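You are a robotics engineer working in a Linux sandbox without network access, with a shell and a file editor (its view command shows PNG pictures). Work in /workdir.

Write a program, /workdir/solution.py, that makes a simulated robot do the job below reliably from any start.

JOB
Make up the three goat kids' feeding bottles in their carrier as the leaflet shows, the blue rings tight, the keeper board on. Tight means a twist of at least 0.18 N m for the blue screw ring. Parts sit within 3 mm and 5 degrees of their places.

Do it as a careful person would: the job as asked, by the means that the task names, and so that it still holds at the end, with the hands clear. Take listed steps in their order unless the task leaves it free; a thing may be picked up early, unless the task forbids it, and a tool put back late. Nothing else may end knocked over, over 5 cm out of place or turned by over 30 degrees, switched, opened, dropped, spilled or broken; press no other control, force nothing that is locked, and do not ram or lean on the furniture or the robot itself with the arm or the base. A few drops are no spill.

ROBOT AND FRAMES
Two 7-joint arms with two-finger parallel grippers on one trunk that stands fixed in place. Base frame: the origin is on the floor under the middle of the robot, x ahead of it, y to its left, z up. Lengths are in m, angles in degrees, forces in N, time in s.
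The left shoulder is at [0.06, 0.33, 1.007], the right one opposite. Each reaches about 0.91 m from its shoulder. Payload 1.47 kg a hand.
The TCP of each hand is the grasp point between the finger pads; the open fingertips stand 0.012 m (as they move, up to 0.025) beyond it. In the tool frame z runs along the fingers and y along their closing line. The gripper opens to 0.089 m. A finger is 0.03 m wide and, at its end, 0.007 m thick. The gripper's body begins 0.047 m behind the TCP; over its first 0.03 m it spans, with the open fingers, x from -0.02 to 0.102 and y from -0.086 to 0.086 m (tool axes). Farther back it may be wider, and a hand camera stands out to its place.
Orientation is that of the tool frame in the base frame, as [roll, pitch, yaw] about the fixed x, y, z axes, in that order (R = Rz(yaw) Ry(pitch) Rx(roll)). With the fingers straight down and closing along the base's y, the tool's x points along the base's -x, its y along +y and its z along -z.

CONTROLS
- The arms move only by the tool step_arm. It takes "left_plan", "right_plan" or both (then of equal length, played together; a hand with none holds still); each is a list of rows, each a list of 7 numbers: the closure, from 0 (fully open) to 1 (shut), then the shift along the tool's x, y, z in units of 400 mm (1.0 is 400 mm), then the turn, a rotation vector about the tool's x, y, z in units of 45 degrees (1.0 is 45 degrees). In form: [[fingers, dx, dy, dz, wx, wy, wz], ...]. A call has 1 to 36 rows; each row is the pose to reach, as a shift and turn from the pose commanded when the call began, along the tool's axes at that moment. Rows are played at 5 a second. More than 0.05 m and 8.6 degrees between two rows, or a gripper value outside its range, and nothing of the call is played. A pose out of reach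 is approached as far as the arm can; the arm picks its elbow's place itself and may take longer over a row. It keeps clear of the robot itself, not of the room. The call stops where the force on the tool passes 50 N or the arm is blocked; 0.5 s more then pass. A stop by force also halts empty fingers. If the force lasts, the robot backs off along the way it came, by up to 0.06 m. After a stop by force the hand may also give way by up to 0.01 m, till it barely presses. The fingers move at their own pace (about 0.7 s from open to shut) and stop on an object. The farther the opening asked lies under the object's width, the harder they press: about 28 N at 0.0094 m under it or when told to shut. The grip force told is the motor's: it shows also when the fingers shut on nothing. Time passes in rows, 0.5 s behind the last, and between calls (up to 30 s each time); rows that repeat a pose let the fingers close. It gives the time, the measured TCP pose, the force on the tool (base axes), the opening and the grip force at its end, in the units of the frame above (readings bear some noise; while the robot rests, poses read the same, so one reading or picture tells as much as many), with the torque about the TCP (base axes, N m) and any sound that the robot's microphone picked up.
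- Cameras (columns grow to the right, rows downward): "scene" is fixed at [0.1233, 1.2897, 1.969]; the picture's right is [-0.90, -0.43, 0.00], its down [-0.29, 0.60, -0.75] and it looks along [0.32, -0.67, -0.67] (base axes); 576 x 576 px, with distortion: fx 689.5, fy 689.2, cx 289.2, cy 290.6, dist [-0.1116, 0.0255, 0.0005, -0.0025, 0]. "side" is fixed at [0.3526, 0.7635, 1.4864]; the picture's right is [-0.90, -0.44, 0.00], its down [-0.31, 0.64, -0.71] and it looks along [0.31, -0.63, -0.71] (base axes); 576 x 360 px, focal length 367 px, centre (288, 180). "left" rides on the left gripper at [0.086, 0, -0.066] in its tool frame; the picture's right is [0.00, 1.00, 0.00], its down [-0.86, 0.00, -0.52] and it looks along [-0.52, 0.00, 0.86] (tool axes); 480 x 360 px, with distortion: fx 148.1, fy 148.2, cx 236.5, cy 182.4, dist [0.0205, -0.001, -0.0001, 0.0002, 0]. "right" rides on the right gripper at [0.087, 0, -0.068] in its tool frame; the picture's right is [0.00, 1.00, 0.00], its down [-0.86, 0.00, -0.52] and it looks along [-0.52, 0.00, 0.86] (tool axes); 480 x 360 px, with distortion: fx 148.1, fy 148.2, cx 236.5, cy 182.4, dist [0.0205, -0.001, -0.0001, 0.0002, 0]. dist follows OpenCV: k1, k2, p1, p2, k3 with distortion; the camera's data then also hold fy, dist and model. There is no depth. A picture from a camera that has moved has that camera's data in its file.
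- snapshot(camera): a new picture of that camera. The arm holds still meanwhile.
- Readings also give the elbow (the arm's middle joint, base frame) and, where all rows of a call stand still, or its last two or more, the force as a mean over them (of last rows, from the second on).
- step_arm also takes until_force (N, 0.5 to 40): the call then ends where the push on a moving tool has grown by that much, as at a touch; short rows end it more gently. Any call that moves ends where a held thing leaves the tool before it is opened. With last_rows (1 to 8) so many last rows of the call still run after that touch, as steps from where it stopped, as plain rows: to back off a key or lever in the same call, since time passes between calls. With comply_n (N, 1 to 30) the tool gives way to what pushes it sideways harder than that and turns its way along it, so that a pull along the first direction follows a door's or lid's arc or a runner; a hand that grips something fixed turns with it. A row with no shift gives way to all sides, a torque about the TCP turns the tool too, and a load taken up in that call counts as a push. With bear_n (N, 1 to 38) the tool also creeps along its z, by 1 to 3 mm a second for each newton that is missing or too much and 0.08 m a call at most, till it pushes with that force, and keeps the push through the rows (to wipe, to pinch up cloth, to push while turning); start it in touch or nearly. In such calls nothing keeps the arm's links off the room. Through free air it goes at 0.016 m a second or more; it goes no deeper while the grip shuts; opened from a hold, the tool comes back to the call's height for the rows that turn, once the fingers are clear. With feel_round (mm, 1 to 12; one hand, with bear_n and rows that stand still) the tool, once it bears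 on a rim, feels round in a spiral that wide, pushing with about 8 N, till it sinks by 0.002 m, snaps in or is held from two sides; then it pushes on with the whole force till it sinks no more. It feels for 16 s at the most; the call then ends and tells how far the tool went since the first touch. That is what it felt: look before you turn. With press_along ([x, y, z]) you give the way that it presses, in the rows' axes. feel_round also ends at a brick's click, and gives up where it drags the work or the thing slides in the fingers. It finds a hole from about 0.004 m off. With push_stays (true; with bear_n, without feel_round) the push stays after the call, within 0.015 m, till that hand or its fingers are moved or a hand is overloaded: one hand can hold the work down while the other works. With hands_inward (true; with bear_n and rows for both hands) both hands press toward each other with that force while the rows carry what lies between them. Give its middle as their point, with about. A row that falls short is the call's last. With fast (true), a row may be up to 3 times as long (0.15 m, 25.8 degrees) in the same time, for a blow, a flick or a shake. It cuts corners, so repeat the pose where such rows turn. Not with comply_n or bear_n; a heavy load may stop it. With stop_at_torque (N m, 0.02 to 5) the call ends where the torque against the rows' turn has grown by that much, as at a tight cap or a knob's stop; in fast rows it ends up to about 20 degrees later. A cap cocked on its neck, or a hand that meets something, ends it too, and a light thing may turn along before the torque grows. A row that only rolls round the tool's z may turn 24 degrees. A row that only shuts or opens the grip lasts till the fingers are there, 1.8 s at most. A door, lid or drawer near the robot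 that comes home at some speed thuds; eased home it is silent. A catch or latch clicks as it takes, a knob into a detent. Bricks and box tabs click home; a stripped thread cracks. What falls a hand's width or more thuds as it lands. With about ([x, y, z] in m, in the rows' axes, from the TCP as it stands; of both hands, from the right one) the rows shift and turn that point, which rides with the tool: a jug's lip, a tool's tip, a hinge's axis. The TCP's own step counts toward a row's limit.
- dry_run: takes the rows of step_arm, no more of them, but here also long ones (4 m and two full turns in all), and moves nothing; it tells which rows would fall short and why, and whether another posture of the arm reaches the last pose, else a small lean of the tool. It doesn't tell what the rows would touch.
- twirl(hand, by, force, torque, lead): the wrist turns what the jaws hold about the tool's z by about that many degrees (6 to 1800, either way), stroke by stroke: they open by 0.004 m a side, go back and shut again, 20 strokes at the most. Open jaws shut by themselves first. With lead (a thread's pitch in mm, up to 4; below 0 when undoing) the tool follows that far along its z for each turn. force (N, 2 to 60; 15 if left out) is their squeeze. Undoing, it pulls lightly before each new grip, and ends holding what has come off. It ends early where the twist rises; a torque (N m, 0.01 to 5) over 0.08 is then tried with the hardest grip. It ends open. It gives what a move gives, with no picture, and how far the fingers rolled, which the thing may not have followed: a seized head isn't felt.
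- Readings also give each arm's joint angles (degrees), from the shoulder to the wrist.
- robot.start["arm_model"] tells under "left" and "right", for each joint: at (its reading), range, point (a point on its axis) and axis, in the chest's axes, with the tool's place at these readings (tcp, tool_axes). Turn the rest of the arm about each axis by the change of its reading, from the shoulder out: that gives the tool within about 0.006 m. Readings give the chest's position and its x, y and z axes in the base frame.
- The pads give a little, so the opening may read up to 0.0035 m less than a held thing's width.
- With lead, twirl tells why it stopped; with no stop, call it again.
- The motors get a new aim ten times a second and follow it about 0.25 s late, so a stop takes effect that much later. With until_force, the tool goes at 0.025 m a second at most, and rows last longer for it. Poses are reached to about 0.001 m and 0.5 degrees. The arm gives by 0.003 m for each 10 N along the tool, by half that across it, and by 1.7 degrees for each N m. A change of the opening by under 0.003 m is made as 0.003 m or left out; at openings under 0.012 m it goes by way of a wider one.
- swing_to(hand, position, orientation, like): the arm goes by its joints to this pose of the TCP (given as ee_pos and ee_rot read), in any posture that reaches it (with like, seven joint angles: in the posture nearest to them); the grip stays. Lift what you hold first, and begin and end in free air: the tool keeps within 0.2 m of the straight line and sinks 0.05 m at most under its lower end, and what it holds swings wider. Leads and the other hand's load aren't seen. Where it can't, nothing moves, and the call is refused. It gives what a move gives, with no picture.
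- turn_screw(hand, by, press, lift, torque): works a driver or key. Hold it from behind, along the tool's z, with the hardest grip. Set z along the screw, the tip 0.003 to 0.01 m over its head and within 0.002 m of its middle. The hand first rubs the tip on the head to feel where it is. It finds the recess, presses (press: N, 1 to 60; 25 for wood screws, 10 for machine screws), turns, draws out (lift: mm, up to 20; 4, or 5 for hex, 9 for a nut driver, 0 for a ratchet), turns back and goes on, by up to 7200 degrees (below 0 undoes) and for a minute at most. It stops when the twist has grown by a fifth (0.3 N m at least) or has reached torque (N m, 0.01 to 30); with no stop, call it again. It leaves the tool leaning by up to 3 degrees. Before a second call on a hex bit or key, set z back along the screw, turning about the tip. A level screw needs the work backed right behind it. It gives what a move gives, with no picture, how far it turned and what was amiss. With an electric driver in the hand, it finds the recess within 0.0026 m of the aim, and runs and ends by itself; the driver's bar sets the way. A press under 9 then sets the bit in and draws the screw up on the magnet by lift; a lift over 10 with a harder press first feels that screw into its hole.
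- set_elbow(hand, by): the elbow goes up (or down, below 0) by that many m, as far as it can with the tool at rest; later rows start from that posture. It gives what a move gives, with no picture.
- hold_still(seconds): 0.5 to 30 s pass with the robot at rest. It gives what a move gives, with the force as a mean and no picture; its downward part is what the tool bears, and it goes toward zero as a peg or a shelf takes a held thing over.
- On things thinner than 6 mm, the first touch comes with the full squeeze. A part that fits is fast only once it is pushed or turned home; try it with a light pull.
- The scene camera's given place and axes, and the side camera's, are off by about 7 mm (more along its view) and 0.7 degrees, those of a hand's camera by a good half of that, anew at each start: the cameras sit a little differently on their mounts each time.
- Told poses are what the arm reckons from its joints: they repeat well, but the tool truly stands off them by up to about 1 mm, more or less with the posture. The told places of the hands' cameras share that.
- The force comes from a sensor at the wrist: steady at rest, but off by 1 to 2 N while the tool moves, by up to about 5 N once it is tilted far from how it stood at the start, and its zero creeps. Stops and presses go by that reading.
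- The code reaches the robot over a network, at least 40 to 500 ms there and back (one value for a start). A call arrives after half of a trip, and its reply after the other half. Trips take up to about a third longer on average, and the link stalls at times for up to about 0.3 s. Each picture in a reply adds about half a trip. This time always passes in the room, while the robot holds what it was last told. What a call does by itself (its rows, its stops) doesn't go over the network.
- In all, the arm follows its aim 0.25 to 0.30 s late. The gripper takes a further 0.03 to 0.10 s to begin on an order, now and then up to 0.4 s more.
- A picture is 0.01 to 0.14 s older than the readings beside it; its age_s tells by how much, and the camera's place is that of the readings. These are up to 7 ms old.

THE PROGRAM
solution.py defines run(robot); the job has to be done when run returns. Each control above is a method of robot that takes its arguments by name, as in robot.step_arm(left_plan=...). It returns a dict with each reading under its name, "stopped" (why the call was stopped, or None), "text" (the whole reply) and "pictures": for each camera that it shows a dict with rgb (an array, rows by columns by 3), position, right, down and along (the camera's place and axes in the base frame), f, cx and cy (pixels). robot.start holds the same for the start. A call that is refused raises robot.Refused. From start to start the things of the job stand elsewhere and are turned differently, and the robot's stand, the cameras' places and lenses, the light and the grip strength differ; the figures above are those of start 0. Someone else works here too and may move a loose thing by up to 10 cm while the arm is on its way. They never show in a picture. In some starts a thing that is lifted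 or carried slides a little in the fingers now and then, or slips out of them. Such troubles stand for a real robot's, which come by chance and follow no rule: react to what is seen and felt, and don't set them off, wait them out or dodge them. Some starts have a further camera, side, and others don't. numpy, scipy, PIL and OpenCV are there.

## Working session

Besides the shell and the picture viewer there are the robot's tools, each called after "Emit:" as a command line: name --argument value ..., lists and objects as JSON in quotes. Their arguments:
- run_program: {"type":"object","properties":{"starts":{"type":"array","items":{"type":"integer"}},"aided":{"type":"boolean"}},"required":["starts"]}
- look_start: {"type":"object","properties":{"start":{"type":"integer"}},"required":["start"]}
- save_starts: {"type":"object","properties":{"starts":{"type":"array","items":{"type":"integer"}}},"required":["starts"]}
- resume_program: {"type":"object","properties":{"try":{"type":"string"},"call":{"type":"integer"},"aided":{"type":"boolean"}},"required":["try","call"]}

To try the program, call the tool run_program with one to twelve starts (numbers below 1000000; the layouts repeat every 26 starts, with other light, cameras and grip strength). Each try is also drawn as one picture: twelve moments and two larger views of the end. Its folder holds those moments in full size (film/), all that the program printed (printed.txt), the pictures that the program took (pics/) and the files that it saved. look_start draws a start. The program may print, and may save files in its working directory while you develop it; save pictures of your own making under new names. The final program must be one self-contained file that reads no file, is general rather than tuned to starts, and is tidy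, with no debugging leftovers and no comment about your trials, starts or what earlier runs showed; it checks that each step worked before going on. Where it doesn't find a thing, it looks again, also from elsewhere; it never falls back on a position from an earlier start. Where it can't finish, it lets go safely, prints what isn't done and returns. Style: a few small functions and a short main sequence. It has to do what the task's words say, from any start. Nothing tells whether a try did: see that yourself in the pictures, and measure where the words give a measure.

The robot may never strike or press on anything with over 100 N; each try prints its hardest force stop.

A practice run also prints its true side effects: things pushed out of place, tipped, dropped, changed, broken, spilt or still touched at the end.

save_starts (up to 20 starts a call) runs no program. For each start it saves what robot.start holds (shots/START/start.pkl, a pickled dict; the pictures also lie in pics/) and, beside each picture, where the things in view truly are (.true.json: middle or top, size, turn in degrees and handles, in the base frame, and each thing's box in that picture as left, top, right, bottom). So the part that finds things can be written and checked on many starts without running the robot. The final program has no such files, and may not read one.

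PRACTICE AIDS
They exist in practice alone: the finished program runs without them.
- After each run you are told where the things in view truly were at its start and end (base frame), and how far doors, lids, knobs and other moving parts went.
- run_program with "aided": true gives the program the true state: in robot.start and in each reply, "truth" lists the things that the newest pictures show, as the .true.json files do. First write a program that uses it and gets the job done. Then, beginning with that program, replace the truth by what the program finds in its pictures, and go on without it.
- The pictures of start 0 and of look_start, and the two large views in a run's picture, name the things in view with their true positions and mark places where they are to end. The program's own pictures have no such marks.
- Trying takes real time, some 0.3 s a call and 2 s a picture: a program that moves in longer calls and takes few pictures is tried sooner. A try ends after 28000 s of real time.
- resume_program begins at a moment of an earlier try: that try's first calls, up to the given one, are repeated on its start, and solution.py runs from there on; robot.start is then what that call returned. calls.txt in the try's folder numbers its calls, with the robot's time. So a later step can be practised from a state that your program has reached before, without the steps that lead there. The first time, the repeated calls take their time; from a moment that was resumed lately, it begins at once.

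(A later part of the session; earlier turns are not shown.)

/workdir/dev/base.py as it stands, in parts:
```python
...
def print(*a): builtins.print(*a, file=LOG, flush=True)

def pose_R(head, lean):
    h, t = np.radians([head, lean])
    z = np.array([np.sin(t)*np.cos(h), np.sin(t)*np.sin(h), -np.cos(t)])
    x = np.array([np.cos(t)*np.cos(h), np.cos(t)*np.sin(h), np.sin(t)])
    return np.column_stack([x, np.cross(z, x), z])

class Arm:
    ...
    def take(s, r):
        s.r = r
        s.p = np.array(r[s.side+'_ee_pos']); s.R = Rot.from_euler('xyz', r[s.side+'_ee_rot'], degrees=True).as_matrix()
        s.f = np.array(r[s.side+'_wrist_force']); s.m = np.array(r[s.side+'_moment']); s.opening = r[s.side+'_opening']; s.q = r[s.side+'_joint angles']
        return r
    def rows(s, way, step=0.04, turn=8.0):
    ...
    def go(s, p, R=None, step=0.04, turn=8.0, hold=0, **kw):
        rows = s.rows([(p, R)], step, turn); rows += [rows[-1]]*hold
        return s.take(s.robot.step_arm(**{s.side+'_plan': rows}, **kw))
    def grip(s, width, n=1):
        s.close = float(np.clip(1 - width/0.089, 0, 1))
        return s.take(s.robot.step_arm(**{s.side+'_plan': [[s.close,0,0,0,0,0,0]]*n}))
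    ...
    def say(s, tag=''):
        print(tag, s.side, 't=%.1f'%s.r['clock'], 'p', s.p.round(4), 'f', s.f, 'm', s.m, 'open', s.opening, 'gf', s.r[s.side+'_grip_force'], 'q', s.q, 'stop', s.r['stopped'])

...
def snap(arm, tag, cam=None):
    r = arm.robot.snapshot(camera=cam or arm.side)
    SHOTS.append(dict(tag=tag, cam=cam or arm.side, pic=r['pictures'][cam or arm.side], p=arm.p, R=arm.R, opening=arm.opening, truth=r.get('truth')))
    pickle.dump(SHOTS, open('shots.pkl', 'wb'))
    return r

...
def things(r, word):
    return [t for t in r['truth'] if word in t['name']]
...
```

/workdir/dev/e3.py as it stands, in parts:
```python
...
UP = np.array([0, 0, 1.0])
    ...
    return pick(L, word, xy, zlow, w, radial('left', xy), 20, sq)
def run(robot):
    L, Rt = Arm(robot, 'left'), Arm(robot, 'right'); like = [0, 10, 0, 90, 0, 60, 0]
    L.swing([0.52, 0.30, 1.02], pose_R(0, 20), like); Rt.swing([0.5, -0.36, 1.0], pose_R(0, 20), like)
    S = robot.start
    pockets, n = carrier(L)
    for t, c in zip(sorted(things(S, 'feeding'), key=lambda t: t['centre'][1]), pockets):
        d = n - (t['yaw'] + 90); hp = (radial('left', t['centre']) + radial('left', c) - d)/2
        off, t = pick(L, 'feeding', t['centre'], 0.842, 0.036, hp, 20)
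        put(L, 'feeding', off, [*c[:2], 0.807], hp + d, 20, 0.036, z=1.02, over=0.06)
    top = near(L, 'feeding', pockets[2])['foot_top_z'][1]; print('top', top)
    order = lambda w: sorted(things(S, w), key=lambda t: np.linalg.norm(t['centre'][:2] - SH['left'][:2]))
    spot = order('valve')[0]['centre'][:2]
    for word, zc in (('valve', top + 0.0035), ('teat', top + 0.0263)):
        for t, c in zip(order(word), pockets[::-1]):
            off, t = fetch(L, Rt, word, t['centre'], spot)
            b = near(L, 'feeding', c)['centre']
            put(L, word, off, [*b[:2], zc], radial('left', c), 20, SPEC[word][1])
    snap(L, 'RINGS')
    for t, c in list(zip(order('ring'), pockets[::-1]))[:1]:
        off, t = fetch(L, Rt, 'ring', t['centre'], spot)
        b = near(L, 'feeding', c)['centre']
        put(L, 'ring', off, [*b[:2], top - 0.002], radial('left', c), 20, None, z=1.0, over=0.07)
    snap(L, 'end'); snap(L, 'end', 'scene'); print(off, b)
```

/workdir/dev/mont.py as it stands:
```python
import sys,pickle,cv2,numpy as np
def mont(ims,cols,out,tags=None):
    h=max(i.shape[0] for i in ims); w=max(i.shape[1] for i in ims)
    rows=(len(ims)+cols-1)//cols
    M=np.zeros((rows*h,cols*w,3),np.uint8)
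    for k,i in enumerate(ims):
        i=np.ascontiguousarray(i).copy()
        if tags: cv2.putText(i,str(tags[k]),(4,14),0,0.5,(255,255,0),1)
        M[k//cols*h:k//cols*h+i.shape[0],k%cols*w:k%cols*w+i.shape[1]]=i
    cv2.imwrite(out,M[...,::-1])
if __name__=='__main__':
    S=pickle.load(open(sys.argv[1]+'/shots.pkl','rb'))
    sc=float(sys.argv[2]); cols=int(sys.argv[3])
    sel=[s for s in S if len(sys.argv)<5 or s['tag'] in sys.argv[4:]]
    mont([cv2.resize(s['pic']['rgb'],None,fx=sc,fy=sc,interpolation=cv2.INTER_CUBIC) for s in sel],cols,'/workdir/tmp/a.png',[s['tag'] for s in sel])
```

```bash
cd /workdir; sed -E 's/ q \[[^]]*\]//; s/stopped in row ([0-9]+).*force on the tool changed.*/touch/' runs/009*/log.txt | cut -c1-160; tail -2 runs/009*/calls.txt
```

```text
carrier [0.73, 0.18, 0.807] -82.0
grip feeding left t=16.3 p [0.5843 0.382  0.8703] f [ 0.  -0.2 -0.1] m [ 0.05 -0.01  0.02] open 0.0352 gf 28.2 stop None
  inhand change [-0.0006 -0.0007 -0.0002] 0 -76.0 -75.0
  above [-0.0004  0.0012  0.06  ] 1 -83.0 margin 0.070
  down left t=26.3 p [0.738  0.1001 0.8997] f [ 0.3 -1.7 -0.7] m [-0.2  -0.04  0.03] open 0.0352 gf 28.4 stop touch
  short by 0.0214
  placed [0.741, 0.097, 0.814] [-0.0004 -0.0018  0.007 ] 0 -82.0
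grip feeding left t=39.5 p [0.6901 0.4051 0.8693] f [ 0.  -0.2 -0.5] m [ 0.04 -0.01  0.02] open 0.0348 gf 27.8 stop None
  inhand change [ 0.0002 -0.0004  0.0007] 0 -59.0 -59.0
  above [-0.001  0.     0.059] 0 -83.0 margin 0.104
  down left t=49.6 p [0.7273 0.181  0.8842] f [0.2 0.  0.3] m [ 0.01 -0.04  0.  ] open 0.0348 gf 27.2 stop touch
  short by 0.0069
  placed [0.73, 0.18, 0.814] [0.    0.    0.007] 0 -82.0
grip feeding left t=62.2 p [0.5801 0.4819 0.8705] f [ 0.  -0.1 -0.3] m [-0.03  0.    0.  ] open 0.0348 gf 27.4 stop None
  inhand change [ 0.0008 -0.0012 -0.    ] 1 -98.0 -98.0
  above [0.0004 0.0018 0.059 ] 1 -82.0 margin 0.121
  down left t=72.6 p [0.7159 0.2606 0.8857] f [0.4 0.  0. ] m [ 0.07 -0.09  0.  ] open 0.0348 gf 28.2 stop touch
  short by 0.0072
  placed [0.719, 0.263, 0.814] [0.0004 0.0018 0.007 ] 0 -82.0
top 0.873
grip valve left t=86.2 p [ 0.6026 -0.0418  0.7798] f [ 0.1 -0.1 -0.3] m [0.01 0.01 0.  ] open 0.014 gf 27.5 stop None
  inhand change [ 0.0006 -0.001   0.0002] 0 -84.0 -83.0
  above [0.     0.001  0.0195] 0 -55.0 margin 0.131
  down left t=96.1 p [0.7164 0.2637 0.9051] f [0.1 0.  0.6] m [0. 0. 0.] open 0.014 gf 28.0 stop touch
  short by -0.0002
  placed [0.72, 0.264, 0.876] [ 0.001   0.001  -0.0005] 0 -55.0
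grip valve left t=109.9 p [ 0.5407 -0.147   0.7799] f [ 0.2 -0.2  0.1] m [ 0.    0.03 -0.01] open 0.014 gf 28.2 stop None
  inhand change [ 0.0009 -0.0006 -0.0009] 0 -89.0 -89.0
  above [0.     0.     0.0195] 0 -57.0 margin 0.107
  down left t=120.1 p [0.7263 0.1812 0.905 ] f [0.2 0.  0.2] m [-0.01 -0.01  0.  ] open 0.014 gf 27.9 stop touch
  short by -0.0004
  placed [0.73, 0.181, 0.876] [ 0.      0.001  -0.0005] 0 -57.0
grip valve right t=136.8 p [ 0.6667 -0.2374  0.78  ] f [ 0.4  0.6 -0.6] m [-0.07  0.02 -0.03] open 0.014 gf 27.8 stop None
  inhand change [-0.0002  0.0001 -0.0004] 1 -74.0 -75.0
  above [-0.001 -0.001  0.01 ] 0 -55.0 margin 0.194
  down right t=144.9 p [ 0.6023 -0.0455  0.7802] f [ 0.   0.5 -0.3] m [-0.04 -0.02 -0.02] open 0.014 gf 27.8 stop touch
  short by 0.0002
  placed [0.605, -0.044, 0.751] [0. 0. 0.] 0 -55.0
grip valve left t=163.4 p [ 0.6025 -0.0416  0.78  ] f [ 0.2  0.  -0.1] m [0.   0.03 0.  ] open 0.014 gf 28.0 stop None
  inhand change [ 0.0014 -0.0013 -0.0008] 1 -55.0 -55.0
  above [0.001  0.     0.0215] 1 -39.0 margin 0.074
  down left t=172.7 p [0.7377 0.0983 0.9047] f [ 0.3 -0.3  0.2] m [ 0.01 -0.01  0.01] open 0.014 gf 27.5 stop touch
  short by -0.0008
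  placed [0.742, 0.097, 0.876] [ 0.001   0.     -0.0005] 0 -40.0
grip teat left t=185.1 p [ 0.6428 -0.1139  0.7746] f [ 0.7 -0.2  0.4] m [-0.02  0.04  0.  ] open 0.02 gf 3.2 stop None
  inhand change [-0.0013 -0.0004 -0.0002] 0 -96.0 -96.0
  above [-0.001   0.      0.0197] 0 -65.0 margin 0.130
  down left t=195.1 p [0.7161 0.2642 0.9085] f [ 0.3 -0.1 -0.5] m [0.01 0.01 0.02] open 0.0216 gf 7.4 stop touch
  short by -0.0014
  placed [0.719, 0.264, 0.899] [ 0.      0.     -0.0003] 0 -64.0
grip teat left t=209.7 p [ 0.7028 -0.0743  0.7745] f [ 0.2  0.  -0.1] m [0.01 0.03 0.  ] open 0.0196 gf 2.8 stop None
  inhand change [-0.0001  0.0003  0.0003] 0 -113.0 -113.0
  above [ 0.     -0.001   0.0197] 0 -94.0 margin 0.105
  down left t=219.5 p [0.7269 0.1803 0.9092] f [ 0.1 -0.2 -0.1] m [0.02 0.   0.02] open 0.0216 gf 7.7 stop touch
  short by -0.0006
  placed [0.731, 0.18, 0.899] [ 0.001   0.     -0.0003] 0 -94.0
grip teat right t=236.4 p [ 0.7151 -0.1488  0.7748] f [-0.1  0.3 -0.3] m [-0.04 -0.06 -0.03] open 0.02 gf 3.0 stop None
  inhand change [-0.0006 -0.0001  0.0004] 0 -94.0 -94.0
  above [ 0.    -0.001  0.011] 0 -82.0 margin 0.194
  down right t=244.6 p [ 0.6015 -0.0449  0.7719] f [0.1 0.6 0. ] m [-0.09  0.   -0.02] open 0.0204 gf 3.7 stop touch
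  short by -0.0029
  placed [0.604, -0.044, 0.764] [-0.001  0.     0.   ] 0 -82.0
grip teat left t=263.3 p [ 0.601  -0.0418  0.7752] f [ 0.3 -0.1 -0.1] m [0.01 0.02 0.  ] open 0.02 gf 3.5 stop None
  inhand change [ 0.0002 -0.0004 -0.0003] 0 -83.0 -82.0
  above [0.     0.001  0.0197] 0 -67.0 margin 0.073
  down left t=272.7 p [0.7389 0.0982 0.9098] f [0.1 0.  0.2] m [0.01 0.   0.01] open 0.0216 gf 7.2 stop touch
  short by -0.0007
  placed [0.742, 0.097, 0.899] [ 0.      0.     -0.0003] 0 -67.0
grip ring right t=293.0 p [ 0.765  -0.0382  0.7764] f [-0.3  0.5 -0.8] m [-0.05 -0.08 -0.04] open 0.0432 gf 27.7 stop None
  inhand change [ 0.     -0.0005 -0.0006] 0 -3.0 -3.0
  above [0.    0.    0.011] 0 3.0 margin 0.193
  down right t=301.0 p [ 0.6022 -0.0448  0.775 ] f [-0.1  0.3  0.3] m [-0.07 -0.04 -0.04] open 0.0432 gf 27.9 stop touch
  short by -0.0014
  placed [0.605, -0.043, 0.751] [0.    0.001 0.   ] 0 3.0
grip ring left t=320.2 p [ 0.6021 -0.0412  0.7759] f [ 0.2  0.  -0.1] m [-0.01  0.02  0.  ] open 0.0432 gf 27.9 stop None
  inhand change [ 0.0004 -0.0004 -0.0002] 0 2.0 3.0
  above [0.   0.   0.07] 0 31.0 margin 0.119
  down left t=332.1 p [0.7161 0.2642 0.9008] f [ 0.3 -0.2  0.4] m [ 0.03 -0.07  0.  ] open 0.0432 gf 27.8 stop touch
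  short by 0.0049
[-0.00531168 -0.0001413   0.02456473] [0.719, 0.264, 0.814]
217 332.3 s snapshot
218 332.9 s snapshot
```

```bash
cd /workdir; python3 - <<'E'
s=open('dev/e3.py').read()
open('dev/e3lib.py','w').write(s[:s.index('def run(robot)')])
E
cat > dev/e4.py <<'E'
def state(L, c):
    r = snap(L, 'st'); t = min(things(r, 'ring'), key=lambda u: np.linalg.norm(np.subtract(u['centre'][:2], c[:2]))); k = things(r, 'carrier')[0]
    print('   ring', t['centre'], t['yaw'], t['tilt'], 'carrier', k['centre'], k['yaw'])
def heading(A): return np.degrees(np.arctan2(A.R[1, 0], A.R[0, 0]))
def turn(A, off, to, dz=0, step=8.0, **kw):
    c = A.p + A.R @ off; h0 = heading(A); n = int(np.ceil(abs(to-h0)/step)); way = []
    for k in range(1, n+1):
        R = pose_R(h0 + (to-h0)*k/n, 20); way.append((c + UP*dz*k/n - R @ off, R))
    r = A.take(A.robot.step_arm(**{A.side+'_plan': A.rows(way, turn=step+0.3)}, **kw))
    return r
def run(robot):
    L = Arm(robot, 'left'); L.close = 1
    off = np.array([-0.00531168, -0.0001413, 0.02456473]); c = L.p + L.R @ off
    down = [float(v) for v in L.R.T @ -UP]
    for k in range(10):
        r = turn(L, off, -55, bear_n=4, press_along=down, stop_at_torque=0.1); L.say('stroke'); print('   head %.1f' % heading(L), (L.p + L.R @ off).round(4)); state(L, c)
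        if r['stopped']: print(r['text']); break
        L.grip(0.052); turn(L, off, 45); L.grip(0); L.say('regrip')
    for tq in (0.1, 0.2):
        r = turn(L, off, heading(L) - 15, step=1.5, stop_at_torque=tq); L.say('tight'); print('   head %.1f' % heading(L)); state(L, c)
        L.take(robot.hold_still(seconds=1)); L.say('hold')
    L.grip(0.055); L.go(L.p + UP*0.06, hold=1); L.say(); state(L, c); snap(L, 'end', 'scene')
E
cat dev/base.py dev/e3lib.py dev/e4.py > solution.py; cat > dev/lg <<'E'
#!/bin/bash
sed -E 's/ q \[[^]]*\]//; s/stopped in row ([0-9]+).*force on the tool changed.*/touch/' "$@" | cut -c1-${W:-200}
E
chmod +x dev/lg
```

```text
(no output)
```

Emit:
resume_program --try "009_start9" --call 216 --aided true

```text
start 9: the program ran to its end; ended at 401 s after 37 calls; force stops 0; side effects: none; picture: runs/010_start9/film.png
truly, at the start (base frame, m): wooden bottle carrier middle [0.73, 0.18, 0.807], turned -82.0 degrees; square feeding bottle middle [0.588, 0.381, 0.799], turned -75.0 degrees; yellow flow valve middle [0.605, -0.044, 0.751], turned -83.0 degrees; red rubber teat middle [0.706, -0.076, 0.764], turned -113.0 degrees; square feeding bottle middle [0.583, 0.481, 0.799], turned -98.0 degrees; yellow flow valve middle [0.543, -0.15, 0.751], turned -89.0 degrees; red rubber teat middle [0.719, -0.148, 0.764], turned -94.0 degrees; square feeding bottle middle [0.693, 0.405, 0.799], turned -59.0 degrees; yellow flow valve middle [0.67, -0.237, 0.751], turned -75.0 degrees; red rubber teat middle [0.646, -0.116, 0.764], turned -96.0 degrees; dark keeper board middle [0.614, 0.187, 0.746], turned -91.0 degrees; blue screw ring middle [0.768, -0.037, 0.751], turned -3.0 degrees; blue screw ring middle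 [0.793, -0.123, 0.751], turned 27.0 degrees; blue screw ring middle [0.795, -0.212, 0.751], turned 28.0 degrees
truly, at the end (base frame, m): wooden bottle carrier middle [0.73, 0.181, 0.807], turned -82.0 degrees; square feeding bottle middle [0.742, 0.098, 0.814], turned -82.0 degrees; yellow flow valve middle [0.719, 0.264, 0.876], turned -57.0 degrees; red rubber teat middle [0.731, 0.181, 0.899], turned -94.0 degrees; square feeding bottle middle [0.719, 0.264, 0.814], turned -85.0 degrees; yellow flow valve middle [0.73, 0.181, 0.876], turned -57.0 degrees; red rubber teat middle [0.742, 0.098, 0.899], turned -68.0 degrees; square feeding bottle middle [0.73, 0.181, 0.814], turned -82.0 degrees; yellow flow valve middle [0.742, 0.098, 0.876], turned -40.0 degrees; red rubber teat middle [0.719, 0.264, 0.899], turned -66.0 degrees; dark keeper board middle [0.614, 0.187, 0.746], turned -91.0 degrees; blue screw ring middle [0.719, 0.264, 0.872], turned -89.0 degrees; blue screw ring middle [0.793, -0.123, 0.751], turned 27.0 degrees; blue screw ring middle [0.795, -0.212, 0.751], turned 28.0 degrees; bottle leaflet middle [1.006, 0.148, 0.873], turned -83.0 degrees
```

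```bash
cd /workdir; dev/lg runs/010*/log.txt | grep -v -E "^(right_|chest|left_|clock)"
```

```text
stroke left t=334.3 p [0.7172 0.2662 0.9002] f [-0.7 -0.7  3.4] m [-0.04  0.06  0.02] open 0.0432 gf 27.2 stop None
   head -54.9 [0.7193 0.2634 0.8753]
   ring [0.719, 0.263, 0.875] -18.0 0 carrier [0.73, 0.18, 0.807] -82.0
regrip left t=341.3 p [0.7169 0.2616 0.8971] f [ 0.1 -0.4 -0.2] m [0.06 0.   0.02] open 0.0436 gf 28.0 stop None
stroke left t=344.8 p [0.7175 0.2658 0.8962] f [ 0.9 -0.9  3.1] m [0.02 0.06 0.01] open 0.0436 gf 27.9 stop None
   head -55.0 [0.7197 0.2629 0.8713]
   ring [0.719, 0.264, 0.875] -118.0 0 carrier [0.73, 0.18, 0.807] -82.0
regrip left t=351.9 p [0.7169 0.2613 0.8934] f [ 0.  -0.1 -0.4] m [ 0.03 -0.02  0.  ] open 0.0436 gf 27.7 stop None
stroke left t=356.2 p [0.7173 0.2658 0.8927] f [ 0.1 -0.8  3.3] m [0.06 0.   0.02] open 0.0436 gf 28.1 stop None
   head -55.0 [0.7194 0.2631 0.8678]
   ring [0.719, 0.264, 0.874] 143.0 0 carrier [0.73, 0.18, 0.807] -82.0
regrip left t=363.1 p [0.7166 0.261  0.8896] f [ 0.3 -0.3 -0.4] m [0.02 0.   0.02] open 0.0432 gf 28.2 stop None
stroke left t=366.8 p [0.7176 0.2654 0.8887] f [ 0.7 -0.6  3.1] m [-0.04  0.04  0.02] open 0.0432 gf 27.8 stop None
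   head -54.8 [0.7196 0.2627 0.8638]
   ring [0.719, 0.263, 0.873] 44.0 0 carrier [0.73, 0.18, 0.807] -82.0
regrip left t=373.8 p [0.7165 0.2609 0.886 ] f [ 0.1 -0.3 -0.2] m [ 0.05 -0.02  0.01] open 0.0436 gf 28.2 stop None
stroke left t=378.0 p [0.7172 0.2659 0.885 ] f [-1.1 -0.1  4.5] m [0.05 0.12 0.03] open 0.0436 gf 27.4 stop None
   head -55.0 [0.7194 0.2633 0.8601]
   ring [0.719, 0.263, 0.872] -55.0 0 carrier [0.73, 0.18, 0.807] -82.0
regrip left t=385.6 p [0.7159 0.2607 0.8815] f [ 0.  -0.4 -0.4] m [ 0.07 -0.01  0.02] open 0.0432 gf 27.8 stop None
stroke left t=387.0 p [0.7155 0.261  0.8815] f [ 0.4 -2.   0.5] m [-0.03  0.09 -0.1 ] open 0.0432 gf 26.9 stop stopped in row 4 (left hand): the torque grew by the amount asked; the commanded pose is 
   head 32.6 [0.7183 0.2629 0.8566]
   ring [0.719, 0.264, 0.872] -67.0 0 carrier [0.73, 0.18, 0.807] -82.0
left joints allow a turn about the tool's z of: [250.0, -160.0]
stopped in row 4 (left hand): the torque grew by the amount asked; the commanded pose is now the measured one
tight left t=389.7 p [0.7153 0.2612 0.8816] f [-0.3 -0.1 -0.5] m [ 0.02 -0.03  0.  ] open 0.0432 gf 27.8 stop stopped in row 6 (left hand): the torque grew by the amount asked; the commanded pose is n
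   head 25.4
   ring [0.719, 0.263, 0.872] -74.0 0 carrier [0.73, 0.18, 0.807] -82.0
hold left t=391.9 p [0.7153 0.2611 0.8816] f [ 0.   0.  -0.4] m [ 0.01 -0.03  0.  ] open 0.0432 gf 27.7 stop None
tight left t=394.7 p [0.7152 0.2622 0.8815] f [ 0.2  0.  -0.3] m [ 0.03 -0.04  0.03] open 0.0432 gf 27.5 stop None
   head 10.3
   ring [0.719, 0.263, 0.872] -89.0 0 carrier [0.73, 0.18, 0.807] -82.0
hold left t=396.9 p [0.7152 0.2622 0.8815] f [ 0.1 -0.1 -0.4] m [ 0.02 -0.02  0.02] open 0.0432 gf 27.5 stop None
 left t=399.7 p [0.7147 0.2618 0.9414] f [ 0.1 -0.4 -0.5] m [ 0.04 -0.01  0.01] open 0.0552 gf 0.0 stop None
   ring [0.719, 0.264, 0.872] -89.0 0 carrier [0.73, 0.181, 0.807] -82.0
```

```bash
cd /workdir; python3 - <<'E'
s=open('dev/e4.py').read()
s=s[:s.index('def run(robot)')].replace("print('   ring', t['centre'], t['yaw'], t['tilt'],","b = min(things(r, 'feeding'), key=lambda u: np.linalg.norm(np.subtract(u['centre'][:2], c[:2]))); print('   ring', t['centre'], t['yaw'], t['tilt'], 'bottle', b['yaw'], b['centre'],")
open('dev/e4lib.py','w').write(s)
E
cat > dev/e5.py <<'E'
def run(robot):
    L = Arm(robot, 'left'); L.close = 1
    off = np.array([-0.00531168, -0.0001413, 0.02456473]); c = L.p + L.R @ off
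    down = [float(v) for v in L.R.T @ -UP]
    def regrip(h):
        L.grip(0.052); turn(L, off, h); R = pose_R(h, 20); L.go(c - R @ off, R, hold=1); L.grip(0); L.say('regrip')
    for k in range(4):
        r = turn(L, off, -55, dz=-0.0015, stop_at_torque=0.2); L.say('stroke'); print('   head %.1f' % heading(L), (L.p + L.R @ off).round(4)); state(L, c)
        c[2] -= 0.0008
        regrip(45)
    r = turn(L, off, -55, dz=-0.001, stop_at_torque=0.2); L.say('stroke'); state(L, c); regrip(45)
    for k in range(22):
        r = turn(L, off, heading(L) - 4, step=2); L.take(robot.hold_still(seconds=0.5)); L.say('step h %.1f' % heading(L))
        if k % 2 or L.m[2] > 0.1: state(L, c)
        if L.m[2] > 0.45: break
    L.grip(0.055); L.say('open'); L.go(L.p + UP*0.06, hold=1); L.say(); state(L, c); snap(L, 'end', 'scene')
E
cat dev/base.py dev/e3lib.py dev/e4lib.py dev/e5.py > solution.py
```

```text
(no output)
```

Emit:
resume_program --try "009_start9" --call 216 --aided true

```text
start 9: the program ran to its end; ended at 455 s after 89 calls; force stops 0; side effects: none; picture: runs/011_start9/film.png
truly, at the start (base frame, m): wooden bottle carrier middle [0.73, 0.18, 0.807], turned -82.0 degrees; square feeding bottle middle [0.588, 0.381, 0.799], turned -75.0 degrees; yellow flow valve middle [0.605, -0.044, 0.751], turned -83.0 degrees; red rubber teat middle [0.706, -0.076, 0.764], turned -113.0 degrees; square feeding bottle middle [0.583, 0.481, 0.799], turned -98.0 degrees; yellow flow valve middle [0.543, -0.15, 0.751], turned -89.0 degrees; red rubber teat middle [0.719, -0.148, 0.764], turned -94.0 degrees; square feeding bottle middle [0.693, 0.405, 0.799], turned -59.0 degrees; yellow flow valve middle [0.67, -0.237, 0.751], turned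 -75.0 degrees; red rubber teat middle [0.646, -0.116, 0.764], turned -96.0 degrees; dark keeper board middle [0.614, 0.187, 0.746], turned -91.0 degrees; blue screw ring middle [0.768, -0.037, 0.751], turned -3.0 degrees; blue screw ring middle [0.793, -0.123, 0.751], turned 27.0 degrees; blue screw ring middle [0.795, -0.212, 0.751], turned 28.0 degrees
truly, at the end (base frame, m): wooden bottle carrier middle [0.73, 0.18, 0.807], turned -82.0 degrees; square feeding bottle middle [0.742, 0.097, 0.814], turned -83.0 degrees; red rubber teat middle [0.731, 0.18, 0.899], turned -94.0 degrees; square feeding bottle middle [0.719, 0.263, 0.814], turned -84.0 degrees; yellow flow valve middle [0.73, 0.18, 0.876], turned -56.0 degrees; red rubber teat middle [0.742, 0.097, 0.899], turned -67.0 degrees; square feeding bottle middle [0.73, 0.181, 0.814], turned -82.0 degrees; yellow flow valve middle [0.742, 0.097, 0.876], turned -40.0 degrees; red rubber teat middle [0.72, 0.263, 0.899], turned -66.0 degrees; dark keeper board middle [0.614, 0.187, 0.746], turned -91.0 degrees; blue screw ring middle [0.719, 0.263, 0.871], turned -144.0 degrees; blue screw ring middle [0.793, -0.123, 0.751], turned 27.0 degrees; blue screw ring middle [0.795, -0.212, 0.751], turned 28.0 degrees; bottle leaflet middle [1.006, 0.148, 0.873], turned -83.0 degrees
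```

```bash
cd /workdir; dev/lg runs/011*/log.txt | sed -E 's/left t=[0-9.]+ //; s/stop None//; s/gf.*//'
```

```text
stroke p [0.7168 0.2663 0.9002] f [ 0.2 -0.8  2.4] m [-0.02  0.07  0.02] open 0.0432 
   head -54.9 [0.7189 0.2636 0.8753]
   ring [0.719, 0.263, 0.875] -18.0 0 bottle -85.0 [0.719, 0.263, 0.814] carrier [0.73, 0.18, 0.807] -82.0
regrip p [0.7173 0.2615 0.8998] f [ 0.  -0.3 -0.2] m [ 0.04 -0.01  0.01] open 0.0436 
stroke p [0.7173 0.2667 0.8993] f [ 0.7 -1.6  1.9] m [-0.08  0.05  0.02] open 0.0436 
   head -55.0 [0.7194 0.2639 0.8744]
   ring [0.719, 0.265, 0.875] -117.0 1 bottle -84.0 [0.719, 0.264, 0.814] carrier [0.73, 0.18, 0.807] -82.0
regrip p [0.7182 0.2613 0.8996] f [-0.1 -0.1 -0.4] m [ 0.02 -0.04  0.  ] open 0.0436 
stroke p [0.7179 0.2667 0.899 ] f [ 0.3 -1.4  2.2] m [-0.2   0.02  0.01] open 0.0436 
   head -55.2 [0.72   0.2638 0.8741]
   ring [0.719, 0.265, 0.874] 142.0 1 bottle -84.0 [0.719, 0.264, 0.814] carrier [0.73, 0.18, 0.807] -82.0
regrip p [0.7174 0.2607 0.8981] f [ 0.  -0.1 -0.3] m [ 0.04 -0.01  0.  ] open 0.0432 
stroke p [0.7174 0.2661 0.8971] f [ 0.  -0.5  2.3] m [0.   0.04 0.03] open 0.0432 
   head -55.1 [0.7195 0.2633 0.8722]
   ring [0.719, 0.263, 0.873] 42.0 0 bottle -85.0 [0.719, 0.263, 0.814] carrier [0.73, 0.18, 0.807] -82.0
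regrip p [0.7169 0.2612 0.8968] f [ 0.  -0.3 -0.2] m [ 0.08 -0.01  0.01] open 0.0436 
stroke p [0.7177 0.2662 0.8963] f [-0.2 -0.8  0. ] m [-0.05  0.14  0.02] open 0.0436 
   ring [0.719, 0.264, 0.872] -57.0 0 bottle -84.0 [0.719, 0.264, 0.814] carrier [0.73, 0.18, 0.807] -82.0
regrip p [0.717  0.2618 0.8976] f [-0.1 -0.3 -0.4] m [ 0.07 -0.03  0.02] open 0.0436 
step h 41.1 p [0.7169 0.262  0.8976] f [ 0.3 -0.9 -0.4] m [-0.04 -0.08  0.02] open 0.0436 
step h 37.1 p [0.7167 0.262  0.8976] f [ 0.5 -1.7 -0.5] m [-0.08 -0.12  0.03] open 0.0436 
   ring [0.719, 0.264, 0.872] -65.0 0 bottle -85.0 [0.719, 0.264, 0.814] carrier [0.73, 0.18, 0.807] -82.0
step h 33.0 p [0.7167 0.2621 0.8975] f [ 0.8 -2.4 -0.4] m [-0.24 -0.16  0.03] open 0.0436 
step h 29.1 p [0.7168 0.2622 0.8976] f [ 0.4 -1.4 -0.5] m [-0.11 -0.08  0.02] open 0.0436 
   ring [0.719, 0.264, 0.872] -73.0 0 bottle -84.0 [0.719, 0.264, 0.814] carrier [0.73, 0.18, 0.807] -82.0
step h 25.2 p [0.7167 0.2625 0.8977] f [ 0.  -0.6 -0.4] m [ 0.01 -0.06  0.01] open 0.0436 
step h 21.2 p [0.7166 0.2625 0.8976] f [ 0.9 -1.8 -0.4] m [-0.2  -0.13  0.02] open 0.0436 
   ring [0.719, 0.264, 0.872] -81.0 0 bottle -84.0 [0.719, 0.264, 0.814] carrier [0.73, 0.18, 0.807] -82.0
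step h 17.2 p [0.7167 0.2627 0.8976] f [ 0.2 -1.8 -0.5] m [-0.13 -0.06  0.04] open 0.0436 
step h 13.1 p [0.7163 0.263  0.8975] f [ 0.1 -1.6 -0.4] m [-0.13 -0.11  0.03] open 0.0436 
   ring [0.719, 0.264, 0.872] -89.0 0 bottle -84.0 [0.719, 0.264, 0.814] carrier [0.73, 0.18, 0.807] -82.0
step h 9.1 p [0.7162 0.2633 0.8975] f [ 0.2 -1.5 -0.4] m [-0.12 -0.1   0.03] open 0.0436 
step h 5.2 p [0.716  0.2635 0.8974] f [ 0.3 -1.7 -0.5] m [-0.13 -0.1   0.03] open 0.0436 
   ring [0.719, 0.264, 0.872] -97.0 0 bottle -84.0 [0.719, 0.264, 0.814] carrier [0.73, 0.18, 0.807] -82.0
step h 1.2 p [0.7162 0.264  0.8972] f [ 0.8 -2.3 -0.4] m [-0.23 -0.12  0.04] open 0.0436 
step h -2.6 p [0.7163 0.2643 0.8972] f [ 0.3 -1.5 -0.4] m [-0.19 -0.05  0.02] open 0.0436 
   ring [0.719, 0.264, 0.872] -104.0 0 bottle -83.0 [0.719, 0.264, 0.814] carrier [0.73, 0.18, 0.807] -82.0
step h -6.6 p [0.716  0.2644 0.8973] f [-0.1 -0.9 -0.2] m [-0.06  0.01  0.03] open 0.0436 
step h -10.9 p [0.7159 0.2643 0.8973] f [ 0.5 -1.5  0. ] m [-0.13 -0.05  0.04] open 0.0436 
   ring [0.719, 0.264, 0.872] -113.0 0 bottle -84.0 [0.719, 0.264, 0.814] carrier [0.73, 0.18, 0.807] -82.0
step h -14.8 p [0.7159 0.2644 0.8972] f [ 0.2 -1.4 -0.3] m [-0.16 -0.06  0.03] open 0.0436 
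step h -19.1 p [0.7159 0.2652 0.8972] f [ 0.2 -1.1 -0.1] m [-0.13  0.    0.01] open 0.0436 
   ring [0.718, 0.265, 0.872] -121.0 1 bottle -83.0 [0.719, 0.264, 0.814] carrier [0.73, 0.18, 0.807] -82.0
step h -22.6 p [0.7158 0.2652 0.8972] f [ 0.6 -1.5  0. ] m [-0.18 -0.05  0.02] open 0.0436 
step h -26.9 p [0.7157 0.2655 0.8972] f [ 0.2 -1.5  0.2] m [-0.15 -0.05  0.03] open 0.0436 
   ring [0.718, 0.265, 0.872] -129.0 1 bottle -84.0 [0.719, 0.264, 0.814] carrier [0.73, 0.18, 0.807] -82.0
step h -30.8 p [0.7165 0.2657 0.8976] f [ 0.4 -1.2 -0.3] m [-0.11 -0.01  0.02] open 0.0436 
step h -34.8 p [0.7165 0.266  0.8976] f [-0.8 -1.3 -0.1] m [-0.21  0.09  0.02] open 0.0436 
   ring [0.719, 0.265, 0.872] -137.0 1 bottle -83.0 [0.719, 0.264, 0.814] carrier [0.73, 0.18, 0.807] -82.0
step h -38.9 p [0.7172 0.2659 0.8974] f [ 0.1 -0.2  0.1] m [-0.04  0.01  0.01] open 0.0436 
step h -42.8 p [0.7168 0.2661 0.8975] f [ 0.  -1.  -0.1] m [-0.1  -0.01  0.03] open 0.0436 
   ring [0.719, 0.265, 0.872] -145.0 1 bottle -84.0 [0.719, 0.264, 0.814] carrier [0.73, 0.18, 0.807] -82.0
open p [0.7169 0.2666 0.8973] f [-0.1  0.1 -0.2] m [-0.02  0.    0.  ] open 0.0552 
 p [0.7165 0.2667 0.9575] f [ 0.1  0.1 -0.1] m [-0.02  0.01  0.  ] open 0.0552 
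   ring [0.719, 0.263, 0.871] -144.0 0 bottle -84.0 [0.719, 0.263, 0.814] carrier [0.73, 0.18, 0.807] -82.0
```

```bash
cd /workdir; cat > dev/e5.py <<'E'
def run(robot):
    t0 = time.time()
    L = Arm(robot, 'left'); L.close = 1
    off = np.array([-0.00531168, -0.0001413, 0.02456473]); c = L.p + L.R @ off
    def regrip(h):
        L.grip(0.052); R = pose_R(h, 20); turn(L, off, h, step=20, fast=True); L.go(c - R @ off, R, hold=1); L.grip(0)
    for k in range(12):
        r = turn(L, off, -65, dz=-0.0015, stop_at_torque=0.17); L.say('stroke %.0f' % (time.time()-t0)); print('   head %.1f' % heading(L), (L.p + L.R @ off).round(4))
        if r['stopped'] or k > 4: state(L, c)
        if r['stopped']: break
        c[2] -= 0.0009
        regrip(55)
    L.take(robot.hold_still(seconds=0.5)); L.say('hold')
    for k in range(12):
        r = turn(L, off, heading(L) - 2, step=2); L.take(robot.hold_still(seconds=0.5)); L.say('step h %.1f' % heading(L))
        state(L, c)
        if L.m[2] > 0.5: break
    L.grip(0.055); L.say('open'); L.go(L.p + UP*0.06, hold=1); L.say('%.0f' % (time.time()-t0)); state(L, c); snap(L, 'end', 'scene')
E
cat dev/base.py dev/e3lib.py dev/e4lib.py dev/e5.py > solution.py
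```

```text
(no output)
```

Emit:
resume_program --try "009_start9" --call 216 --aided true

```text
start 9: the program ran to its end; ended at 436 s after 74 calls; force stops 0; side effects: none; picture: runs/012_start9/film.png
truly, at the start (base frame, m): wooden bottle carrier middle [0.73, 0.18, 0.807], turned -82.0 degrees; square feeding bottle middle [0.588, 0.381, 0.799], turned -75.0 degrees; yellow flow valve middle [0.605, -0.044, 0.751], turned -83.0 degrees; red rubber teat middle [0.706, -0.076, 0.764], turned -113.0 degrees; square feeding bottle middle [0.583, 0.481, 0.799], turned -98.0 degrees; yellow flow valve middle [0.543, -0.15, 0.751], turned -89.0 degrees; red rubber teat middle [0.719, -0.148, 0.764], turned -94.0 degrees; square feeding bottle middle [0.693, 0.405, 0.799], turned -59.0 degrees; yellow flow valve middle [0.67, -0.237, 0.751], turned -75.0 degrees; red rubber teat middle [0.646, -0.116, 0.764], turned -96.0 degrees; dark keeper board middle [0.614, 0.187, 0.746], turned -91.0 degrees; blue screw ring middle [0.768, -0.037, 0.751], turned -3.0 degrees; blue screw ring middle [0.793, -0.123, 0.751], turned 27.0 degrees; blue screw ring middle [0.795, -0.212, 0.751], turned 28.0 degrees
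truly, at the end (base frame, m): wooden bottle carrier middle [0.73, 0.18, 0.807], turned -83.0 degrees; square feeding bottle middle [0.742, 0.097, 0.814], turned -83.0 degrees; red rubber teat middle [0.731, 0.18, 0.899], turned -94.0 degrees; square feeding bottle middle [0.72, 0.263, 0.814], turned -85.0 degrees; yellow flow valve middle [0.73, 0.18, 0.876], turned -56.0 degrees; red rubber teat middle [0.742, 0.097, 0.899], turned -67.0 degrees; square feeding bottle middle [0.73, 0.18, 0.814], turned -82.0 degrees; yellow flow valve middle [0.742, 0.097, 0.876], turned -40.0 degrees; red rubber teat middle [0.72, 0.263, 0.899], turned -72.0 degrees; dark keeper board middle [0.614, 0.187, 0.746], turned -91.0 degrees; blue screw ring middle [0.72, 0.263, 0.87], turned 31.0 degrees; blue screw ring middle [0.793, -0.123, 0.751], turned 27.0 degrees; blue screw ring middle [0.795, -0.212, 0.751], turned 28.0 degrees; bottle leaflet middle [1.006, 0.148, 0.873], turned -83.0 degrees
```

```bash
cd /workdir; dev/lg runs/012*/log.txt | sed -E 's/left t=//; s/stop None//; s/open 0.04.*stop/stop/; s/open.*//'
```

```text
stroke 8 334.5 p [0.7174 0.2668 0.9002] f [ 0.7 -1.4  2.6] m [-0.07  0.09  0.01] 
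   head -65.0 [0.719  0.2637 0.8753]
stroke 30 346.0 p [0.7174 0.2665 0.8984] f [ 0.4 -0.4  0. ] m [0.   0.04 0.  ] 
   head -64.8 [0.7191 0.2635 0.8735]
stroke 51 356.3 p [0.7182 0.267  0.8987] f [ 0.  -1.3  3. ] m [-0.11  0.07  0.01] 
   head -65.0 [0.7198 0.2637 0.8738]
stroke 72 366.6 p [0.7176 0.2662 0.8973] f [0.2 0.2 2.1] m [-0.05  0.05  0.  ] 
   head -65.4 [0.7192 0.2631 0.8724]
stroke 94 377.2 p [0.7178 0.2668 0.8962] f [ 0.3  0.  -0.1] m [0.02 0.03 0.  ] 
   head -64.9 [0.7194 0.2637 0.8713]
stroke 117 387.8 p [0.7176 0.267  0.8959] f [ 0.5 -1.   2.3] m [-0.05 -0.04  0.02] 
   head -65.0 [0.7192 0.2639 0.871 ]
   ring [0.719, 0.265, 0.871] 94.0 1 bottle -84.0 [0.719, 0.264, 0.814] carrier [0.73, 0.18, 0.807] -82.0
stroke 139 397.1 p [0.7165 0.263  0.8954] f [ 0.1 -0.6 -0.4] m [-0.08 -0.02 -0.03] stopped in row 9 (left hand): the torque grew by the amount asked; the commanded pose
   head -0.2 [0.7199 0.2631 0.8705]
   ring [0.719, 0.263, 0.87] 40.0 0 bottle -80.0 [0.719, 0.263, 0.814] carrier [0.73, 0.18, 0.807] -82.0
hold 398.8 p [0.7165 0.2628 0.8953] f [ 0.1 -0.4 -0.5] m [ 0.02 -0.02  0.01] 
step h -2.2 401.1 p [0.7165 0.2628 0.8953] f [ 0.2 -0.3 -0.5] m [ 0.03 -0.02  0.01] 
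   ring [0.719, 0.263, 0.87] 38.0 0 bottle -82.0 [0.719, 0.263, 0.814] carrier [0.73, 0.18, 0.807] -82.0
step h -3.9 403.9 p [0.7165 0.2628 0.8954] f [ 0.2 -0.2 -0.4] m [0.05 0.   0.01] 
   ring [0.719, 0.263, 0.87] 37.0 0 bottle -84.0 [0.719, 0.263, 0.814] carrier [0.73, 0.18, 0.807] -82.0
step h -5.6 406.9 p [0.7166 0.263  0.8953] f [ 0.  -0.2 -0.3] m [ 0.   -0.04  0.3 ] 
   ring [0.719, 0.263, 0.87] 35.0 0 bottle -85.0 [0.719, 0.263, 0.814] carrier [0.73, 0.18, 0.807] -82.0
step h -7.1 409.8 p [0.7165 0.2632 0.8954] f [-0.8 -0.6 -0.3] m [ 0.   -0.01  0.44] 
   ring [0.719, 0.263, 0.87] 34.0 0 bottle -85.0 [0.719, 0.263, 0.814] carrier [0.73, 0.18, 0.807] -82.0
step h -9.1 412.6 p [0.7166 0.2634 0.8954] f [-0.3 -0.7 -0.3] m [ 0.02 -0.05  0.5 ] 
   ring [0.719, 0.263, 0.87] 33.0 0 bottle -85.0 [0.719, 0.263, 0.814] carrier [0.73, 0.18, 0.807] -83.0
step h -11.0 415.4 p [0.7165 0.2637 0.8951] f [ 0.1 -0.7 -0.4] m [-0.02 -0.08  0.39] 
   ring [0.719, 0.264, 0.87] 33.0 0 bottle -85.0 [0.719, 0.263, 0.814] carrier [0.73, 0.18, 0.807] -83.0
step h -13.2 418.1 p [0.7165 0.2637 0.8951] f [ 0.  -1.  -0.4] m [-0.02 -0.02  0.36] 
   ring [0.719, 0.264, 0.87] 33.0 0 bottle -85.0 [0.719, 0.263, 0.814] carrier [0.73, 0.18, 0.807] -83.0
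step h -15.3 420.9 p [0.7168 0.2637 0.8951] f [ 0.5 -0.9 -0.4] m [-0.05 -0.06  0.3 ] 
   ring [0.719, 0.264, 0.87] 33.0 0 bottle -85.0 [0.719, 0.263, 0.814] carrier [0.73, 0.18, 0.807] -83.0
step h -17.4 423.6 p [0.7169 0.2641 0.8951] f [ 0.2 -1.  -0.2] m [-0.02 -0.03  0.38] 
   ring [0.719, 0.264, 0.87] 32.0 0 bottle -85.0 [0.719, 0.264, 0.814] carrier [0.73, 0.18, 0.807] -83.0
step h -19.0 426.4 p [0.7175 0.2643 0.8953] f [ 0.4 -0.9 -0.3] m [-0.04 -0.05  0.42] 
   ring [0.719, 0.264, 0.87] 32.0 0 bottle -85.0 [0.719, 0.264, 0.814] carrier [0.73, 0.18, 0.807] -83.0
step h -21.0 429.1 p [0.717  0.264  0.8951] f [ 0.4 -0.5 -0.3] m [-0.02  0.01  0.46] 
   ring [0.719, 0.264, 0.87] 31.0 0 bottle -86.0 [0.719, 0.263, 0.814] carrier [0.73, 0.18, 0.807] -83.0
step h -23.1 432.1 p [0.717  0.2643 0.8951] f [ 0.  -0.6 -0.2] m [-0.04 -0.02  0.46] 
   ring [0.72, 0.264, 0.87] 31.0 0 bottle -86.0 [0.72, 0.263, 0.814] carrier [0.73, 0.18, 0.807] -83.0

267 435.2 p [0.7164 0.2642 0.9552] f [ 0.   0.  -0.3] m [-0.01 -0.01  0.  ] 
   ring [0.72, 0.263, 0.87] 31.0 0 bottle -85.0 [0.72, 0.263, 0.814] carrier [0.73, 0.18, 0.807] -83.0
```

```bash
cd /workdir
python3 - <<'E'
import pickle,cv2,sys; sys.path.insert(0,'dev')
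from mont import mont
S=pickle.load(open('runs/009_start9/shots.pkl','rb'))
print(len(S),[(i,s['tag'][:4],s['cam'][0],round(s['opening']*1000)) for i,s in enumerate(S)])
sel=[1,2,3,4,14,15,17,18,38,39,41,42,len(S)-6,len(S)-5,len(S)-3,len(S)-2]
mont([cv2.resize(S[i]['pic']['rgb'][140:300,157:317],None,fx=2.4,fy=2.4,interpolation=cv2.INTER_CUBIC) for i in sel],4,'tmp/a.png',sel)
E
```

```text
63 [(0, 'carr', 'l', 89), (1, 'feed', 'l', 52), (2, 'feed', 'l', 35), (3, 'feed', 'l', 35), (4, 'feed', 'l', 44), (5, 'feed', 'l', 52), (6, 'feed', 'l', 35), (7, 'feed', 'l', 35), (8, 'feed', 'l', 44), (9, 'feed', 'l', 52), (10, 'feed', 'l', 35), (11, 'feed', 'l', 35), (12, 'feed', 'l', 44), (13, 'feed', 'l', 44), (14, 'valv', 'l', 30), (15, 'valv', 'l', 14), (16, 'feed', 'l', 14), (17, 'valv', 'l', 14), (18, 'valv', 'l', 22), (19, 'valv', 'l', 30), (20, 'valv', 'l', 14), (21, 'feed', 'l', 14), (22, 'valv', 'l', 14), (23, 'valv', 'l', 22), (24, 'valv', 'r', 30), (25, 'valv', 'r', 14), (26, 'valv', 'r', 14), (27, 'valv', 'r', 22), (28, 'valv', 'l', 30), (29, 'valv', 'l', 14), (30, 'feed', 'l', 14), (31, 'valv', 'l', 14), (32, 'valv', 'l', 22), (33, 'teat', 'l', 38), (34, 'teat', 'l', 20), (35, 'feed', 'l', 20), (36, 'teat', 'l', 20), (37, 'teat', 'l', 30), (38, 'teat', 'l', 38), (39, 'teat', 'l', 20), (40, 'feed', 'l', 20), (41, 'teat', 'l', 20), (42, 'teat', 'l', 30), (43, 'teat', 'r', 38), (44, 'teat', 'r', 20), (45, 'teat', 'r', 20), (46, 'teat', 'r', 30), (47, 'teat', 'l', 38), (48, 'teat', 'l', 20), (49, 'feed', 'l', 20), (50, 'teat', 'l', 20), (51, 'teat', 'l', 30), (52, 'RING', 'l', 30), (53, 'ring', 'r', 60), (54, 'ring', 'r', 43), (55, 'ring', 'r', 43), (56, 'ring', 'r', 52), (57, 'ring', 'l', 60), (58, 'ring', 'l', 43), (59, 'feed', 'l', 43), (60, 'ring', 'l', 43), (61, 'end',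 'l', 43), (62, 'end', 's', 43)]
```

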